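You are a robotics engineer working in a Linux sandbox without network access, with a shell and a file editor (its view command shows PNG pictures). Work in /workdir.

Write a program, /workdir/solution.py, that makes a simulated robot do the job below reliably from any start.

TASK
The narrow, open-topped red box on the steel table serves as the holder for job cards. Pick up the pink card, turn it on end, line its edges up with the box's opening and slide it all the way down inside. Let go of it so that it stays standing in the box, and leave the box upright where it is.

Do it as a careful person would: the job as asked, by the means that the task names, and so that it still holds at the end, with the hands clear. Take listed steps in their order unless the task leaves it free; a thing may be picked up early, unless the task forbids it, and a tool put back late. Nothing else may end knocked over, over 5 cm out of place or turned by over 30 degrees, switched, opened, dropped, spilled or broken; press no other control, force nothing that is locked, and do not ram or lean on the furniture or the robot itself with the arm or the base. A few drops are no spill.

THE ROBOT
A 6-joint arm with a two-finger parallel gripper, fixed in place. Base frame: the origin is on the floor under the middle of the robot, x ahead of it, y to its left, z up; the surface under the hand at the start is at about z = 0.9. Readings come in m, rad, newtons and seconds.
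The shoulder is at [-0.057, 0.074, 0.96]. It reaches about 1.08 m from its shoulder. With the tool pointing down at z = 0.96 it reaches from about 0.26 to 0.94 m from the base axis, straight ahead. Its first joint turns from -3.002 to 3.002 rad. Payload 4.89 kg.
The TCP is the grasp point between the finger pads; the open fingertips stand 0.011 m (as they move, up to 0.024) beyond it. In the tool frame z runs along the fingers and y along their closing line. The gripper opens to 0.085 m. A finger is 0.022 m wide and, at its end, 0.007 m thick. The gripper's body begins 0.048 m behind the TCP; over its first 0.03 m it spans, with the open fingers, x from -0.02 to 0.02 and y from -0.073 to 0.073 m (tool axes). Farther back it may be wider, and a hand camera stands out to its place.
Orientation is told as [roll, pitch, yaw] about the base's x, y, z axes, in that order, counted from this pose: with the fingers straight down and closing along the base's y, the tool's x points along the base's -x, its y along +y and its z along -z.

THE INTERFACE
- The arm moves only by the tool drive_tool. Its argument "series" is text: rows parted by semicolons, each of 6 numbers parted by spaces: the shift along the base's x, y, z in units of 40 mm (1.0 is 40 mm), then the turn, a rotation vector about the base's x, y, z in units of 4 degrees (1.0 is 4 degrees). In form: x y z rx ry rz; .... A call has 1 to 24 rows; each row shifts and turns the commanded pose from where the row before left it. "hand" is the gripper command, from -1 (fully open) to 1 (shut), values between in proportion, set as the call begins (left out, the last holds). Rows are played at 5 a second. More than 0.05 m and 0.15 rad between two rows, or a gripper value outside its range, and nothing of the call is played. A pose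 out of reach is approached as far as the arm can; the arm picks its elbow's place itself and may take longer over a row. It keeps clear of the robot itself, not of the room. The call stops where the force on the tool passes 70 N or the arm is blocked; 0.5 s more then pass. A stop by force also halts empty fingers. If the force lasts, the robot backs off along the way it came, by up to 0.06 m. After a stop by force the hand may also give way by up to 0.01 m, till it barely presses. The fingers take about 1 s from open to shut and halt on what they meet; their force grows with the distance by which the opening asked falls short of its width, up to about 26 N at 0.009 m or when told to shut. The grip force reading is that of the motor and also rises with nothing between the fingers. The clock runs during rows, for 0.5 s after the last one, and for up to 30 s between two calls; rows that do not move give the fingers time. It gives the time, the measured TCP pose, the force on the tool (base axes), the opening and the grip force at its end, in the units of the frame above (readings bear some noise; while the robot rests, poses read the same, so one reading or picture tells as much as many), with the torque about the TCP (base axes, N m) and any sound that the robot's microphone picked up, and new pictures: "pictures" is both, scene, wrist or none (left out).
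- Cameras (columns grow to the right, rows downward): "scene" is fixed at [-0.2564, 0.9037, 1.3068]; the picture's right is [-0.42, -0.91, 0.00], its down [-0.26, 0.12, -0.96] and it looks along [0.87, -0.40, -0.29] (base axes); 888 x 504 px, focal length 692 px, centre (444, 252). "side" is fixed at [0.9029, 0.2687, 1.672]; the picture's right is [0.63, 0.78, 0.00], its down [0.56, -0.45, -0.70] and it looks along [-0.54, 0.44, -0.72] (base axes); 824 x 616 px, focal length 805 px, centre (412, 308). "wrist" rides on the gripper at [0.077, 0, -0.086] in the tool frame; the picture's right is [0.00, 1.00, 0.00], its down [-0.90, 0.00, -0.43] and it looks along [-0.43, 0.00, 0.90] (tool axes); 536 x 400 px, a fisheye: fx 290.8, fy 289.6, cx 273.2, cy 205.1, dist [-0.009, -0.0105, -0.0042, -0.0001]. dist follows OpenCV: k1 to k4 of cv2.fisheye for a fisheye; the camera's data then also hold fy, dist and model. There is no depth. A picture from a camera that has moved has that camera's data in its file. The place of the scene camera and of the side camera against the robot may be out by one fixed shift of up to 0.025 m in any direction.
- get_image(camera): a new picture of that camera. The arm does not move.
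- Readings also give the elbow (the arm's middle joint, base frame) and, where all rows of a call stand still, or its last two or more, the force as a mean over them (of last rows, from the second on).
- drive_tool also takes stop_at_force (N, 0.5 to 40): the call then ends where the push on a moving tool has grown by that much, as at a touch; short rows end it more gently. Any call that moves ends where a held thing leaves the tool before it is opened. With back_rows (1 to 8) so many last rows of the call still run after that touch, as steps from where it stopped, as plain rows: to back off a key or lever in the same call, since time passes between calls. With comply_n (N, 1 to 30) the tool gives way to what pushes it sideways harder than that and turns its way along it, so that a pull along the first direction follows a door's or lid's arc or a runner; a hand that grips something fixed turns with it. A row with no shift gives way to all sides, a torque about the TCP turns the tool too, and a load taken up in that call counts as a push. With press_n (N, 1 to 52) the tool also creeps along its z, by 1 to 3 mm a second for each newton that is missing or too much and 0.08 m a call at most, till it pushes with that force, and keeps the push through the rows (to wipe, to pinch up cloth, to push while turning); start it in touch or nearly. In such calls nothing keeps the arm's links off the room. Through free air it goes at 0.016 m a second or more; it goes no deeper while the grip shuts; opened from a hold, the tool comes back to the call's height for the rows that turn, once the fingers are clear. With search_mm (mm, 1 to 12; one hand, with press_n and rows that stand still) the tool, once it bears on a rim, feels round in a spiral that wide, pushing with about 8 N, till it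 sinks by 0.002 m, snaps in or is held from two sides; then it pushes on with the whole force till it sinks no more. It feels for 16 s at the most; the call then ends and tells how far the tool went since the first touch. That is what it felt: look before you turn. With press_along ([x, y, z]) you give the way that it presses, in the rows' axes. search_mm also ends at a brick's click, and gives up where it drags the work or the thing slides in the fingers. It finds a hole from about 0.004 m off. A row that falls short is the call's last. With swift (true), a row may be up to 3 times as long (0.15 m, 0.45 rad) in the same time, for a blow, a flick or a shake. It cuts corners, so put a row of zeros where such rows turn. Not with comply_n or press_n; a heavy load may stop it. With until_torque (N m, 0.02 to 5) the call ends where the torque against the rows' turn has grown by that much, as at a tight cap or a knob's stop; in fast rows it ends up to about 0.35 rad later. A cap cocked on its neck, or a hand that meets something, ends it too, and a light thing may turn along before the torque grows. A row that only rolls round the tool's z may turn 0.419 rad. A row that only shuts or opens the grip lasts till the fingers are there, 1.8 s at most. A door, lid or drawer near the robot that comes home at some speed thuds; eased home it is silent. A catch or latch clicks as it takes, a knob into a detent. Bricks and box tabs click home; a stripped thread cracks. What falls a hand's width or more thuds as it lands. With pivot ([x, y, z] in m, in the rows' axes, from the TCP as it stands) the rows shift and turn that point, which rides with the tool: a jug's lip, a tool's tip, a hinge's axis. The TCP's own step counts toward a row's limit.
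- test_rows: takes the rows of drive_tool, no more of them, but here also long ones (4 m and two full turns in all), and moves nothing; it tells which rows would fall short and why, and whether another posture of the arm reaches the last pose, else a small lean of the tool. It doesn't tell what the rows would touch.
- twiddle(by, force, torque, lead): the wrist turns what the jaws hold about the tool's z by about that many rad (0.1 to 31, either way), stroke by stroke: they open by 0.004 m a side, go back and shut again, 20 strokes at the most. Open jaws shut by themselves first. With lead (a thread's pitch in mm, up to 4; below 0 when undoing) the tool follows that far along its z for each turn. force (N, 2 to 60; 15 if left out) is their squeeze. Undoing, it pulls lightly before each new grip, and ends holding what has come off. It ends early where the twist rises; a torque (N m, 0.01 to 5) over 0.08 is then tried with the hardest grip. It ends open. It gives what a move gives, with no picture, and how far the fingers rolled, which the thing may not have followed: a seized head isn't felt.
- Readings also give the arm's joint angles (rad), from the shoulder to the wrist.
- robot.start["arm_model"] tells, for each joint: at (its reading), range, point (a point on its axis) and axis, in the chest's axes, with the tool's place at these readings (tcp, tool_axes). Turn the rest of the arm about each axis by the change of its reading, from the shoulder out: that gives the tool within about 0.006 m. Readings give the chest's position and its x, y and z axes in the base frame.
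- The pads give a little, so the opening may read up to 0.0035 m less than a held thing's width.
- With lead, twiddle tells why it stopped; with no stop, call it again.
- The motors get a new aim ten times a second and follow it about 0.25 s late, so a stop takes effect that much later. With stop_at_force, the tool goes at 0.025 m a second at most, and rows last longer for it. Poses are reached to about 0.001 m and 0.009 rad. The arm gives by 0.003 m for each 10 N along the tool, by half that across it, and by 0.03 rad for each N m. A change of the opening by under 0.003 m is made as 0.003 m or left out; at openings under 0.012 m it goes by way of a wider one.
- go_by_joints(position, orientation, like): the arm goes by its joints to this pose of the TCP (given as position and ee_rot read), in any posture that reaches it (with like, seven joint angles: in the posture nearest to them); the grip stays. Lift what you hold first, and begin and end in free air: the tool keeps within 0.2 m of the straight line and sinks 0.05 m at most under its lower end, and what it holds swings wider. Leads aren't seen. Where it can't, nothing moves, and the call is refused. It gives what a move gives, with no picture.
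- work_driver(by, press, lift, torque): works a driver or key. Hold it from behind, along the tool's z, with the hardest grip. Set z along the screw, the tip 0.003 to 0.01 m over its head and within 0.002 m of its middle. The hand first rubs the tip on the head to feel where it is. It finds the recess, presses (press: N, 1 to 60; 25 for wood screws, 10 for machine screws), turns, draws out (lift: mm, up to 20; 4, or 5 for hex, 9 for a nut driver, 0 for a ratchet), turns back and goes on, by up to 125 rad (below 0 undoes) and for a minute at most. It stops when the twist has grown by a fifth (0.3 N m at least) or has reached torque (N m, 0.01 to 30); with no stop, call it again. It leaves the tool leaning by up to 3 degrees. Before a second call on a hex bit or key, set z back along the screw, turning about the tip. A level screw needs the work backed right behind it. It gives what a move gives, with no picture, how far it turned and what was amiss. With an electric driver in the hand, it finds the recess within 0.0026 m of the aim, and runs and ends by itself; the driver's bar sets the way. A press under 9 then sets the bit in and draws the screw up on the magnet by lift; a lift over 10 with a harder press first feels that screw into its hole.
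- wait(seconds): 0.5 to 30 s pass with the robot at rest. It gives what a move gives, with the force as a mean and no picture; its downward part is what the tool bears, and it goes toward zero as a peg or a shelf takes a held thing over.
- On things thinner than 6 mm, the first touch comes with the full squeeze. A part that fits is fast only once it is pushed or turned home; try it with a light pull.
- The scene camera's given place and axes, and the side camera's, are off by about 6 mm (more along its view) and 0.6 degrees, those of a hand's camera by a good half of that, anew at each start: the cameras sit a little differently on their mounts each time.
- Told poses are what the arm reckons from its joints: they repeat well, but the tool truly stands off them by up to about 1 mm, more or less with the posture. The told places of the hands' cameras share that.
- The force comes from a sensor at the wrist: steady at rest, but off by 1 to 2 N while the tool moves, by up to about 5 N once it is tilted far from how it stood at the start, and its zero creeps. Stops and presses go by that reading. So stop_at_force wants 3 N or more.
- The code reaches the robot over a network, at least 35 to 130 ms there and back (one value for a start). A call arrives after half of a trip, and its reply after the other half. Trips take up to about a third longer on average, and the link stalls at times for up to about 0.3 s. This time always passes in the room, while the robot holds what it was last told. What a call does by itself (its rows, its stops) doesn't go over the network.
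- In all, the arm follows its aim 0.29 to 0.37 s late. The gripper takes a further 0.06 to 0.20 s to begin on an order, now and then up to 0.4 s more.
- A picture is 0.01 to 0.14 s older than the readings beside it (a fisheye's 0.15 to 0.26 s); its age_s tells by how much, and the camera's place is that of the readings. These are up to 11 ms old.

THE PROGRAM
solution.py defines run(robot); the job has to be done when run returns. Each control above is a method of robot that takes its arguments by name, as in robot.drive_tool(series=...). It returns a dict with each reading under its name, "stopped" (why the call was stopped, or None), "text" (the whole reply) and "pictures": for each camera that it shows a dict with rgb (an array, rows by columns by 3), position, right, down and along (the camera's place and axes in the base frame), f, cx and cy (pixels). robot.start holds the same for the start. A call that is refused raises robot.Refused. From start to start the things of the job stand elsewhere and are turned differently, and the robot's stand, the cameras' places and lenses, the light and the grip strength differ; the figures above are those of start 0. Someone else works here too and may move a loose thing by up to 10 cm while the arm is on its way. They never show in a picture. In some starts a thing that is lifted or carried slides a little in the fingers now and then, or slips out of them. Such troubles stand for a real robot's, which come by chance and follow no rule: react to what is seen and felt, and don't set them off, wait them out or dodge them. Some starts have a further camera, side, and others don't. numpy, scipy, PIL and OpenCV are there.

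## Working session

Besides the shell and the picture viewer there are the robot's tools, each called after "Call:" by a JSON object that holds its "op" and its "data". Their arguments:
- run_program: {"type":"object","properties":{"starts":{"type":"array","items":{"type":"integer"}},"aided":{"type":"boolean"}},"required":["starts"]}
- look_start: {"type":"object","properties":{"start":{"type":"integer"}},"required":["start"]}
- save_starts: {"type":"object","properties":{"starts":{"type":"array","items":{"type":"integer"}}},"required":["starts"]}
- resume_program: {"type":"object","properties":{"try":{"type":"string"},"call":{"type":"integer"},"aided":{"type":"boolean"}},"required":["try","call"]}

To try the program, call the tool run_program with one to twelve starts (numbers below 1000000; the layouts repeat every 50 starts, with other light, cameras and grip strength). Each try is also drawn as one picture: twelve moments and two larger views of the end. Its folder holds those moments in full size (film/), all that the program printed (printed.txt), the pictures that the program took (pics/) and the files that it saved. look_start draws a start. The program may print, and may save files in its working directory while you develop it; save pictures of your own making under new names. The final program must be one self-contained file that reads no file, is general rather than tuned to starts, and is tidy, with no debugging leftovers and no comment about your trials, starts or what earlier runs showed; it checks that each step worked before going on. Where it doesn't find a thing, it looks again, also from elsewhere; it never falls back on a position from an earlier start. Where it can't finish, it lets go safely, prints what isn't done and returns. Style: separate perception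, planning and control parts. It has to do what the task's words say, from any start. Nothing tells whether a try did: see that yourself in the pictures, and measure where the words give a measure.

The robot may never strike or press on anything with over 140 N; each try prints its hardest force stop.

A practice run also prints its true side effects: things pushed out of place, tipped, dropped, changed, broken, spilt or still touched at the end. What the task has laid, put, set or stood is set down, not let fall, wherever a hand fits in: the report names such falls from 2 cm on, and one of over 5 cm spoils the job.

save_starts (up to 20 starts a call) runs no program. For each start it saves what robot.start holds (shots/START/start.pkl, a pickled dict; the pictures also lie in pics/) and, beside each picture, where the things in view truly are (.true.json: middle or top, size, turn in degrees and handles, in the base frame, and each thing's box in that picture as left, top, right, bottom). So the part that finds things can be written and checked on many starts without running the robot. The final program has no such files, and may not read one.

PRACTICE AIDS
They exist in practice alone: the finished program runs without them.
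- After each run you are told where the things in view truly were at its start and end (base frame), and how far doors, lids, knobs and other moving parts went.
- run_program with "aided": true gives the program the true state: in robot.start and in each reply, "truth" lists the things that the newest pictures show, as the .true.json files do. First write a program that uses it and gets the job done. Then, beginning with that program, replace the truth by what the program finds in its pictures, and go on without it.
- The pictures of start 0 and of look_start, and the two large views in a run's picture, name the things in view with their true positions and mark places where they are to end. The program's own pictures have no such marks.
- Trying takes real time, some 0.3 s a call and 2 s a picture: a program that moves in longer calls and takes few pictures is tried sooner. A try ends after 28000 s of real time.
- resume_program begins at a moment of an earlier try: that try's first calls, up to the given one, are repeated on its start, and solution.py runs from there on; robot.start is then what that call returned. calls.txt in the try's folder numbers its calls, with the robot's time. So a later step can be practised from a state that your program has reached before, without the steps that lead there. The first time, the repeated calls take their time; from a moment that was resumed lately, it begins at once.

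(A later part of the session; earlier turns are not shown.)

```bash
cd /workdir && wc -l src/*.py dev/hooks.py && cat src/a_geometry.py src/b_perception.py
```

```text
  109 src/a_geometry.py
  107 src/b2_perception.py
  316 src/b_perception.py
  542 src/c_planning.py
  384 src/d_control.py
   99 dev/hooks.py
 1557 total
"""Stand the pink job card on end in the red box.

The card is too thin to be pinched off the table, so the fingertips slide it part way over the
table's edge. There it is taken by its faces, turned on end, lined up with the box's opening,
lowered until it meets the box's floor, and let go leaning lightly towards one long wall.

Parts: geometry, perception, planning, control. Units are m, rad, N and s, in the base frame.
"""
import itertools
from typing import NamedTuple

import cv2
import numpy as np
from scipy import ndimage
from scipy.spatial.transform import Rotation

# ======================================================================================
# Geometry
# ======================================================================================

UP = np.array([0.0, 0.0, 1.0])
TOOL_DOWN = np.diag([-1.0, 1.0, -1.0])
TABLE_Z = 0.9
FULL_OPENING = 0.085

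CARD_HALF = np.array([0.0635, 0.038, 0.001])    # along, across, through
BOX_HALF = np.array([0.070, 0.033, 0.039])
OPENING_HALF = np.array([0.065, 0.028])         # clear space inside the box
RIM_HALF = np.array([0.066, 0.0268])            # outer outline of its pale rim
RIM_HEIGHT = 0.079
FLOOR_HEIGHT = 0.003


def unit(vector):
    return vector / np.linalg.norm(vector, axis=-1, keepdims=True)


def turn(axis, angle):
    return Rotation.from_rotvec(np.asarray(axis, float) * angle).as_matrix()


def wrap(angle, period=2 * np.pi):
    return (angle + period / 2) % period - period / 2


def lattice(*axes):
    """All combinations of the given coordinates, one to a row."""
    return np.array(list(itertools.product(*axes)), float)


class Pose(NamedTuple):
    """A place and a matrix whose columns are the axes. A card's x runs along it, its z through
    it; a box's origin is under its middle; the table edge's x points in over the table."""
    p: np.ndarray
    R: np.ndarray

    @staticmethod
    def flat(x, y, yaw, z=0.0):
        return Pose(np.array([x, y, z], float), turn(UP, yaw))

    @property
    def yaw(self):
        return np.arctan2(self.R[1, 0], self.R[0, 0])

    def __matmul__(self, other):
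        return Pose(self.p + self.R @ other.p, self.R @ other.R)

    def inverse(self):
        return Pose(-self.R.T @ self.p, self.R.T)

    def to_base(self, points):
        return np.asarray(points) @ self.R.T + self.p

    def to_local(self, points):
        return (np.asarray(points) - self.p) @ self.R

    def shifted(self, shift):
        return Pose(self.p + shift, self.R)

    def turn_to(self, other):
        return Rotation.from_matrix(other.R @ self.R.T).as_rotvec()

    def towards(self, other, share):
        return Pose(self.p + share * (other.p - self.p), turn(self.turn_to(other), share) @ self.R)

    def nearest_twin(self, other):
        """This pose or the same turned half round its z, whichever points more like the other."""
        return self if self.R[:, 0] @ other.R[:, 0] >= 0 else self @ Pose.flat(0, 0, np.pi)


def apart(first, second):
    """About how far the points of a card-sized thing move from one pose to the other."""
    return np.linalg.norm(first.p - second.p) + 0.07 * np.linalg.norm(first.turn_to(second))


def fingertip_reach(opening):
    """How far the fingertips stand beyond the TCP."""
    return np.interp(opening, [0.0, 0.043, 0.056, FULL_OPENING], [0.024, 0.0223, 0.020, 0.011])



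def card_in_box(box, heading, side, lean, shift, height):
    """The pose of the card with the middle of its lower end at a shift (along, towards 'side')
    from the box's middle and a height over the table."""
    along = turn(UP, heading) @ box.R[:, 0]
    wall = side * box.R[:, 1]
    up = np.cos(lean) * UP + np.sin(lean) * unit(wall - (wall @ along) * along)
    foot = box.p + shift[0] * box.R[:, 0] + shift[1] * wall + height * UP
    return Pose(foot + CARD_HALF[0] * up, np.column_stack([-up, along, np.cross(along, up)]))
# ======================================================================================
# Perception
# ======================================================================================

class View:
    """One picture with its camera model. For the wrist camera the hand is masked out."""

    def __init__(self, picture, shift=0.0, tool=None, opening=0.0):
        self.rgb = np.asarray(picture["rgb"], np.float32)
        axes = np.column_stack([picture["right"], picture["down"], picture["along"]])
        self.pose = Pose(np.asarray(picture["position"], float) + shift, axes)
        self.focal = np.array([picture["f"], picture.get("fy", picture["f"])])
        self.centre = np.array([picture["cx"], picture["cy"]]) - 0.5
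        self.dist = picture.get("dist")
        self.usable = np.ones(self.rgb.shape[:2], np.float32)
        if tool is not None:
            self._mask_hand(tool, opening)

    def project(self, points):
        """Pixels of the points, and whether they lie in the lens's field."""
        local = self.pose.to_local(points)
        radius = np.hypot(local[..., 0], local[..., 1]) + 1e-9
        angle = np.arctan2(radius, local[..., 2])
        if self.dist is None:
            bent = np.tan(np.minimum(angle, 1.4))
        else:
            bent = angle * np.polyval([*self.dist[::-1], 1.0], np.minimum(angle, 1.4) ** 2)
        return self.centre + self.focal * local[..., :2] * (bent / radius)[..., None], angle < 1.0

    def ray(self, pixel):
        """Direction of a pixel; the fisheye's small distortion is left out."""
        flat = (np.asarray(pixel, float) - self.centre) / self.focal
        radius = np.linalg.norm(flat) + 1e-9
        angle = np.arctan(radius) if self.dist is None else radius
        return self.pose.R @ np.append(flat / radius * np.sin(angle), np.cos(angle))

    def sample(self, points, image=None):
        """Values of the picture (or of a map made from it) at a 2-D array of points, and where
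        they are seen."""
        pixels, in_field = self.project(points)
        pixels = pixels.astype(np.float32)
        values = cv2.remap(self.rgb if image is None else image, pixels, None, cv2.INTER_LINEAR)
        return values, in_field & (cv2.remap(self.usable, pixels, None, cv2.INTER_LINEAR) > 0.99)

    def _mask_hand(self, tool, opening):
        inner, tip = opening / 2, fingertip_reach(opening)
        finger = lattice([-0.012, 0.012], [inner, inner + 0.016], [tip - 0.04, tip])
        linkage = np.vstack([
            lattice([-0.02, 0.02], [inner - 0.003, inner + 0.031], [tip - 0.042]),
            lattice([-0.02, 0.02], [0.005, 0.06], [-0.08])])
        palm = lattice([-0.025, 0.025], [0.0, 0.04], [-0.08, -0.05])
        for part, side in itertools.product((finger, linkage, palm), (1, -1)):
            pixels, _ = self.project(tool.to_base(part * [1, side, 1]))
            cv2.fillConvexPoly(self.usable, cv2.convexHull(pixels.astype(np.int32)), 0.0)
        self.usable = cv2.erode(self.usable, np.ones((7, 7), np.uint8))


class Patch(NamedTuple):
    """A square raster on the x-y plane of a pose; columns run along x and rows along y."""
    plane: Pose
    half: float
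    cell: float

    @property
    def ticks(self):
        count = int(round(self.half / self.cell))
        return np.arange(-count, count + 1) * self.cell

    def points(self):
        x, y = np.meshgrid(self.ticks, self.ticks)
        return self.plane.to_base(np.stack([x, y, np.zeros_like(x)], -1))

    def read(self, raster, points):
        """Values of the raster at the points; zero off the patch."""
        cells = (self.plane.to_local(points) - self.ticks[0]) / self.cell
        return ndimage.map_coordinates(raster, [cells[..., 1], cells[..., 0]], order=0)


class Sighting(NamedTuple):
    pose: Pose
    support: float      # share of the visible outline that the picture bears out
    visible: float      # share of the outline in view
    scale: float        # seen size over true size


def ramp(values, low, high):
    return np.clip((values - low) / (high - low), 0.0, 1.0)


def magenta(rgb):
    """Above zero for pink, about zero for grey, white and beige."""
    logs = np.log(rgb + 8.0)
    return logs[..., 0] + logs[..., 2] - 2 * logs[..., 1]


def is_pink(rgb):
    """Pink under any usual light, or burnt out to white."""
    red, green, blue = np.moveaxis(rgb, -1, 0)
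    tinted = (magenta(rgb) > 0.05) & (red > 1.02 * green) & (blue > 0.88 * green)
    return (tinted & (red < 1.7 * green)) | (rgb.min(-1) > 240)


def paleness(rgb):
    """High for the card, low for the dark top and the red box."""
    return np.log(rgb[..., 1:].min(-1) + 20.0) + 2 * np.clip(magenta(rgb), -0.05, 0.15)


def redness(rgb):
    red, green, blue = np.moveaxis(rgb, -1, 0)
    strong = ramp((red - np.maximum(green, blue)) / (red + 15.0), 0.25, 0.5)
    not_orange = 1.0 - ramp((green - blue) / (red + 15.0), 0.16, 0.26)
    return (strong * not_orange).astype(np.float32)


def strongest_falls(profiles, offsets):
    """For each profile, the offset at which it falls fastest, and by how much it falls there."""
    fall = -ndimage.gaussian_filter1d(profiles, 1.5, axis=1, order=1, mode="nearest")
    peak = np.clip(fall.argmax(1), 1, len(offsets) - 2)
    before, at, after = (fall[np.arange(len(fall)), peak + k] for k in (-1, 0, 1))
    between = 0.5 * (after - before) / np.maximum(2 * at - before - after, 1e-6)
    step = offsets[1] - offsets[0]
    return offsets[peak] + np.clip(between, -1, 1) * step, 4 * at


def robust_solve(matrix, target, weights, tolerance):
    """Damped least squares that gives outliers little say."""
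    solution = np.zeros(matrix.shape[1])
    for width in (4, 2, 1, 1, 1):
        trust = weights / (1 + ((target - matrix @ solution) / (width * tolerance)) ** 2) ** 2
        normal = matrix.T @ (matrix * trust[:, None])
        normal += np.diag(1e-3 * np.diag(normal) + 1e-9)
        solution = np.linalg.solve(normal, matrix.T @ (trust * target))
    return solution


def fit_outline(view, pose, half, brightness, min_fall):
    """Slide, turn and scale a rectangle in its plane until it lies where brightness(colours)
    falls off outwards."""
    spots, normals = [], []
    for axis, side in itertools.product((0, 1), (1, -1)):
        normal, along = side * np.eye(3)[axis], np.eye(3)[1 - axis]
        for offset in np.arange(-half[1 - axis] + 0.006, half[1 - axis] - 0.005, 0.004):
            spots.append(normal * half[axis] + along * offset)
            normals.append(normal)
    spots, normals = np.array(spots), np.array(normals)
    matrix = np.column_stack([normals[:, :2], np.cross(spots, normals)[:, 2],
                              (spots * normals).sum(1)])
    pixel = np.linalg.norm(pose.p - view.pose.p) / view.focal[0]
    tolerance, scale = max(0.0012, 1.5 * pixel), 1.0
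    for reach in (0.010, 0.007, 0.004, 0.004):
        offsets = np.linspace(-1, 1, 25) * max(reach, 5 * pixel)
        colours, seen = view.sample(pose.to_base(
            scale * spots[:, None] + offsets[:, None] * normals[:, None]))
        seen = seen.all(1)
        places, falls = strongest_falls(brightness(colours), offsets)
        weights = seen * ramp(falls, 0.5 * min_fall, 2 * min_fall)
        step = robust_solve(matrix, places, weights, tolerance)
        pose = pose @ Pose.flat(*step[:3])
        scale = float(np.clip(scale + step[3], 0.8, 1.25))
    agree = seen & (falls > min_fall) & (np.abs(places - matrix @ step) < 1.5 * tolerance)
    return Sighting(pose, agree.sum() / max(seen.sum(), 1), seen.mean(), scale)


def fit_card(view, guess):
    """Refine a guess of the card's pose; None if what is there isn't the card."""
    face = lattice(np.linspace(-0.05, 0.05, 11), np.linspace(-0.028, 0.028, 7), [0.0])[None]
    colours, seen = view.sample(guess.to_base(face))
    if seen.mean() < 0.3:
        return None
    colour = np.median(colours[seen], 0)

    def likeness(rgb):
        unlike = np.linalg.norm(rgb - colour, axis=-1) / np.linalg.norm(colour)
        return -np.hypot(unlike, 0.5 * np.minimum(np.abs(magenta(rgb) - magenta(colour)), 0.2))

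    found = fit_outline(view, guess, CARD_HALF, likeness, 0.025)
    colours, seen = view.sample(found.pose.to_base(face))
    plain = (likeness(colours)[seen] > -0.25).mean() if seen.any() else 0.0
    good = is_pink(colour) and plain > 0.7 and found.support > 0.8 and found.visible > 0.4
    return found if good and abs(found.scale - 1) < 0.15 else None


def find_card(view, plane, radius, angles=np.arange(0, np.pi, np.pi / 24)):
    """Search the given plane around its origin for a plain, pale pink patch of the card's size."""
    patch = Patch(plane, radius + 0.09, 0.004)
    colours, seen = view.sample(patch.points(), cv2.GaussianBlur(view.rgb, (0, 0), 0.8))
    if not seen.any():
        return None
    pale = paleness(colours)
    pale = np.where(seen, pale - np.percentile(pale[seen], 40), 0.0).astype(np.float32)

    def mean_over(image, region):
        return cv2.filter2D(image, -1, (region / region.sum()).astype(np.float32))

    kernel_points = Patch(Pose.flat(0, 0, 0), 0.09, patch.cell).points()
    scores = []
    for angle in angles:
        outside = (np.abs(kernel_points @ turn(UP, angle)) - CARD_HALF)[..., :2].max(-1)
        face, ring = outside < -0.002, (outside > 0.002) & (outside < 0.014)
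        mean = mean_over(pale, face)
        spread = np.sqrt(np.maximum(mean_over(pale ** 2, face) - mean ** 2, 0.0))
        scores.append(mean - mean_over(pale, ring) - 0.5 * spread)
    best, best_angle = np.max(scores, 0), angles[np.argmax(scores, 0)]
    x, y = np.meshgrid(patch.ticks, patch.ticks)
    best *= cv2.blur((is_pink(colours) & seen).astype(np.float32), (17, 17)) ** 2
    best[np.hypot(x, y) > radius] = 0.0
    for _ in range(10):
        at = np.unravel_index(best.argmax(), best.shape)
        if best[at] < 0.03:
            break
        found = fit_card(view, plane @ Pose.flat(x[at], y[at], best_angle[at]))
        if found:
            return found
        best[np.hypot(x - x[at], y - y[at]) < 0.03] = 0.0
    return None


def card_plane(point):
    """The plane of the upper face of a card that lies on the table."""
    return Pose.flat(point[0], point[1], 0.0, TABLE_Z + 2 * CARD_HALF[2])


def lying(face):
    """The pose of a lying card's middle, from that of its upper face."""
    return face.shifted(-CARD_HALF[2] * UP)


def box_walls():
    """Points on the box's outer walls: places, normals, areas and how red the print is there."""
    places, normals, areas, reds = [], [], [], []
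    heights = np.arange(0.005, RIM_HEIGHT, 0.0096)
    for axis, side, height in itertools.product((0, 1), (1, -1), heights):
        normal, along = side * np.eye(3)[axis], np.eye(3)[1 - axis]
        taper = ramp(height, 0.045, RIM_HEIGHT) * np.array([0.001, 0.005])
        half, count = BOX_HALF[:2] - taper, (6, 12)[axis]
        upper = height > 0.045
        for share in (np.arange(count) + 0.5) / count * 2 - 1:
            places.append(normal * half[axis] + along * share * half[1 - axis] + height * UP)
            normals.append(unit(normal + UP * upper * (0.03, 0.15)[axis]))
            areas.append(0.0096 * 2 * half[1 - axis] / count)
            reds.append(1.0 if upper else (0.25, 0.65)[axis])
    return np.array(places), np.array(normals), np.array(areas), np.array(reds)


BOX_WALLS = box_walls()


def box_scores(view, red, guesses):
    """For rows of (x, y, yaw): how much red the box would explain, and how much it should."""
    places, normals, areas, reds = BOX_WALLS
    turns = Rotation.from_rotvec(np.outer(guesses[:, 2], UP)).as_matrix()
    origins = np.column_stack([guesses[:, :2], np.full(len(guesses), TABLE_Z)])
    points = np.einsum("gij,kj->gki", turns, places) + origins[:, None]
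    to_camera = view.pose.p - points
    facing = (np.einsum("gij,kj->gki", turns, normals) * unit(to_camera)).sum(-1)
    values, seen = view.sample(points, red)
    weights = seen * areas * np.maximum(facing, 0) / (to_camera ** 2).sum(-1)
    return (weights * reds * (2 * values - reds)).sum(1), (weights * reds ** 2).sum(1)


def match_box(view, near, radius):
    """The box pose around a point that best explains the red in the picture, and how well."""
    red = cv2.GaussianBlur(redness(view.rgb), (0, 0), 1.0)
    span = np.arange(-radius, radius + 1e-6, 0.015)
    guesses = lattice(span + near[0], span + near[1], np.arange(0, np.pi, np.pi / 12))
    leaders = guesses[np.argsort(-box_scores(view, red, guesses)[0])[:5]]
    for step in (0.006, 0.003, 0.003, 0.0015, 0.0015):
        moves = lattice(*[[-1, 0, 1]] * 3) * [step, step, 16 * step]
        guesses = leaders[:, None] + moves
        scores, expected = box_scores(view, red, guesses.reshape(-1, 3))
        leaders = guesses[np.arange(len(leaders)), scores.reshape(len(leaders), -1).argmax(1)]
    best = scores.argmax()
    quality = scores[best] / (expected[best] + 1e-4)
    return Pose.flat(*guesses.reshape(-1, 3)[best], TABLE_Z), quality


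def spot_boxes(view, reach=1.25):
    """Rough poses of red things on the table that look like the box, with a quality each."""
    blobs = cv2.morphologyEx((redness(view.rgb) * view.usable > 0.5).astype(np.uint8),
                             cv2.MORPH_CLOSE, np.ones((7, 7), np.uint8))
    _, _, stats, middles = cv2.connectedComponentsWithStats(blobs)
    found = []
    for (_, _, width, height, area), middle in zip(stats[1:], middles[1:]):
        ray = view.ray(middle)
        distance = (TABLE_Z + 0.05 - view.pose.p[2]) / min(ray[2], -1e-3)
        place, pixel = view.pose.p + distance * ray, distance / view.focal[0]
        sized = area * pixel ** 2 > 0.0007 and 0.05 < max(width, height) * pixel < 0.24
        if sized and np.hypot(*place[:2]) < reach:
            found.append(match_box(view, place, 0.075))
    return [(pose, quality) for pose, quality in found if quality > 0.55]


def find_box(view, near, radius, support=0.8):
    """The box's pose from a close view: its red walls give a guess, its pale rim the fit."""
    guess, quality = match_box(view, near, radius)
    rim = fit_outline(view, guess.shifted(RIM_HEIGHT * UP), RIM_HALF,
                      lambda rgb: np.log(rgb[..., 1] + 10.0), 0.08)
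    good = quality > 0.3 and rim.support > support and rim.visible > 0.6 and abs(rim.scale - 1) < 0.08
    return rim.pose.shifted(-RIM_HEIGHT * UP) if good else None


def find_standing_card(view, box):
    """The pose of a card that stands on the box's floor and leans on a long wall, or None."""
    spots = lattice(np.arange(-0.072, -0.025, 0.004), np.arange(-0.048, 0.0481, 0.004), [0.0])
    outside = (np.abs(spots) - CARD_HALF)[:, :2].max(1)
    cards = [card_in_box(box, skew, side, np.arctan2(OPENING_HALF[1] - aside - 0.002, RIM_HEIGHT),
                         (shift, aside), FLOOR_HEIGHT)
             for skew, side, shift, aside in lattice([-0.15, 0.0, 0.15], [1, -1],
                                                     np.arange(-0.028, 0.029, 0.004),
                                                     np.arange(-0.027, 0.026, 0.004))]
    colours, seen = view.sample(np.array([card.to_base(spots) for card in cards]))
    face, ring = paleness(colours[:, outside < -0.001]), paleness(colours[:, outside > 0.003])
    scores = (face.mean(1) - face.std(1) - ring.mean(1)) * (seen.mean(1) > 0.8)
    best = scores.argmax()
    pink = is_pink(colours[best, outside < -0.001]).mean()
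    return cards[best] if scores[best] > 0.2 and pink > 0.75 else None
```

```bash
cd /workdir && cat src/b2_perception.py
```

```text
def off_card(card, points):
    """How far the points lie outside the lying card's outline."""
    return (np.abs(card.to_local(points)) - CARD_HALF)[..., :2].max(-1)


class TableMap:
    """What pairs of wrist views, taken a short way apart, show of the table. Only the marks on its
    top lie at the same place in both; the floor and raised things shift."""

    def __init__(self, middle):
        self.patch = Patch(Pose.flat(*middle[:2], 0.0, TABLE_Z), 0.6, 0.002)
        self.points = self.patch.points()
        self.matches, self.pale, self.count = np.zeros((3, *self.points.shape[:2]), np.float32)
        self.clutter = np.zeros_like(self.count)

    def add(self, views, card):
        colours, seen = zip(*(view.sample(self.points) for view in views))
        near = np.linalg.norm(self.points - views[1].pose.p, axis=-1) < 0.46
        seen = (seen[0] & seen[1] & near & (off_card(card, self.points) > 0.006)).astype(np.float32)

        def blur(values, width):
            spread = width / self.patch.cell
            return (cv2.GaussianBlur(values * seen, (0, 0), spread)
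                    / (cv2.GaussianBlur(seen, (0, 0), spread) + 1e-6))

        greys = [np.log(rgb.mean(-1) + 10.0) for rgb in colours]
        a, b = (np.tanh((blur(grey, 0.0012) - blur(grey, 0.005)) / 0.04) for grey in greys)
        match = 2 * blur(a * b, 0.005) / (blur(a * a + b * b, 0.005) + 0.15)
        self.matches += seen * match
        self.pale += seen * (greys[1] - blur(greys[1], 0.04) > 0.3)
        self.count += seen
        self._find_clutter()

    def _find_clutter(self):
        """Mark wide patches that don't look like bare table, and faintly what wasn't seen."""
        disc = cv2.getStructuringElement(cv2.MORPH_ELLIPSE, (13, 13))
        odd = (self.matches < 0.42 * self.count) | (self.pale > 0.5 * self.count)
        odd = cv2.morphologyEx(odd.astype(np.float32), cv2.MORPH_OPEN, disc)
        self.clutter = np.maximum(cv2.dilate(odd, disc), 0.1 * (self.count == 0))

    def clutter_at(self, points):
        return self.patch.read(self.clutter, points)

    def rough_edge(self):
        """The line that parts the table from the floor on the robot's side, or None."""
        seen = self.count[::3, ::3] > 0
        points = self.points[::3, ::3][seen]
        flat = ramp(self.matches[::3, ::3][seen] / self.count[::3, ::3][seen], 0.2, 0.6)
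        step, band, best = 0.005, 8, (0.5, None)
        for yaw in np.radians(np.arange(-75, 75.1, 1.0)):
            normal = turn(UP, yaw)[:, 0]
            bins = np.clip(points @ normal / step, 0, 299).astype(int)
            area, table = (np.append(0, np.bincount(bins, weights, 300).cumsum())
                           for weights in (None, flat))
            at = np.arange(2 * band, 300 - band)
            inner, outer = ((table[end] - table[end - band]) / (area[end] - area[end - band] + 40)
                            for end in (at + band, at))
            score = (inner - outer) * (area[at] > 500) * (table[at] < 0.35 * area[at])
            if score.max() > best[0]:
                best = score.max(), Pose.flat(*(normal * step * at[score.argmax()])[:2], yaw, TABLE_Z)
        return best[1]


def fit_edge(views, guess, card):
    """The line near the guess where both views show a step in colour, or None."""
    edge = guess @ Pose.flat(0.01, guess.to_local(views[1].pose.p)[1], 0.0)
    along, offsets = np.arange(-0.24, 0.24, 0.002), np.arange(-0.045, 0.0451, 0.0005)
    points = edge.to_base(lattice(offsets, along, [0.0])).reshape(len(offsets), -1, 3)
    steps = []
    for view in views:
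        colours, seen = view.sample(points)
        slope = ndimage.gaussian_filter(np.log(colours + 10.0), (2.5, 2, 0), order=(1, 0, 0))
        slope = np.hypot(slope.mean(-1), 2 * (slope[..., 0] - slope[..., 2]))
        seen = ndimage.minimum_filter(seen & (off_card(card, points) > 0.004), (13, 7))
        steps.append(seen * slope / (slope + 0.04))
    step = np.minimum(*steps)
    lines = lattice(np.arange(-0.03, 0.0301, 0.0005), np.arange(-0.06, 0.0601, 0.002))
    rows = np.rint((lines[:, :1] - lines[:, 1:] * along - offsets[0]) / 0.0005).astype(int)
    strengths = step[rows, np.arange(len(along))].sum(1)
    best = strengths.argmax()
    if strengths[best] < max(35.0, 2.0 * np.median(strengths)):
        return None
    return edge @ Pose.flat(lines[best, 0], 0.0, lines[best, 1])


def wrist_camera_error(sightings):
    """The wrist camera's sideways error on its mount, from (view, card pose) pairs that show the
    resting card with the camera rolled differently."""
    rows, targets = [np.hstack([0.1 * np.eye(2), np.zeros((2, 2))])], [np.zeros(2)]
    for view, card in sightings:
        ray = card.p - view.pose.p
        onto_table = np.eye(3) - np.outer(ray, UP) / ray[2]
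        rows.append(np.hstack([-(onto_table @ view.pose.R)[:2, :2], np.eye(2)]))
        targets.append(card.p[:2])
    error = np.linalg.lstsq(np.vstack(rows), np.concatenate(targets), rcond=None)[0][:2]
    return np.append(error, 0.0)


def fixed_camera_shift(sightings):
    """The shift of a fixed camera, from pairs (direction in which it sees a thing, line from its
    told place to where the thing truly is)."""
    normal, target = 0.06 * np.eye(3), np.zeros(3)
    for seen, true in sightings:
        across = np.eye(3) - np.outer(unit(seen), unit(seen))
        normal += across
        target += across @ true
    return np.linalg.solve(normal, target)
```

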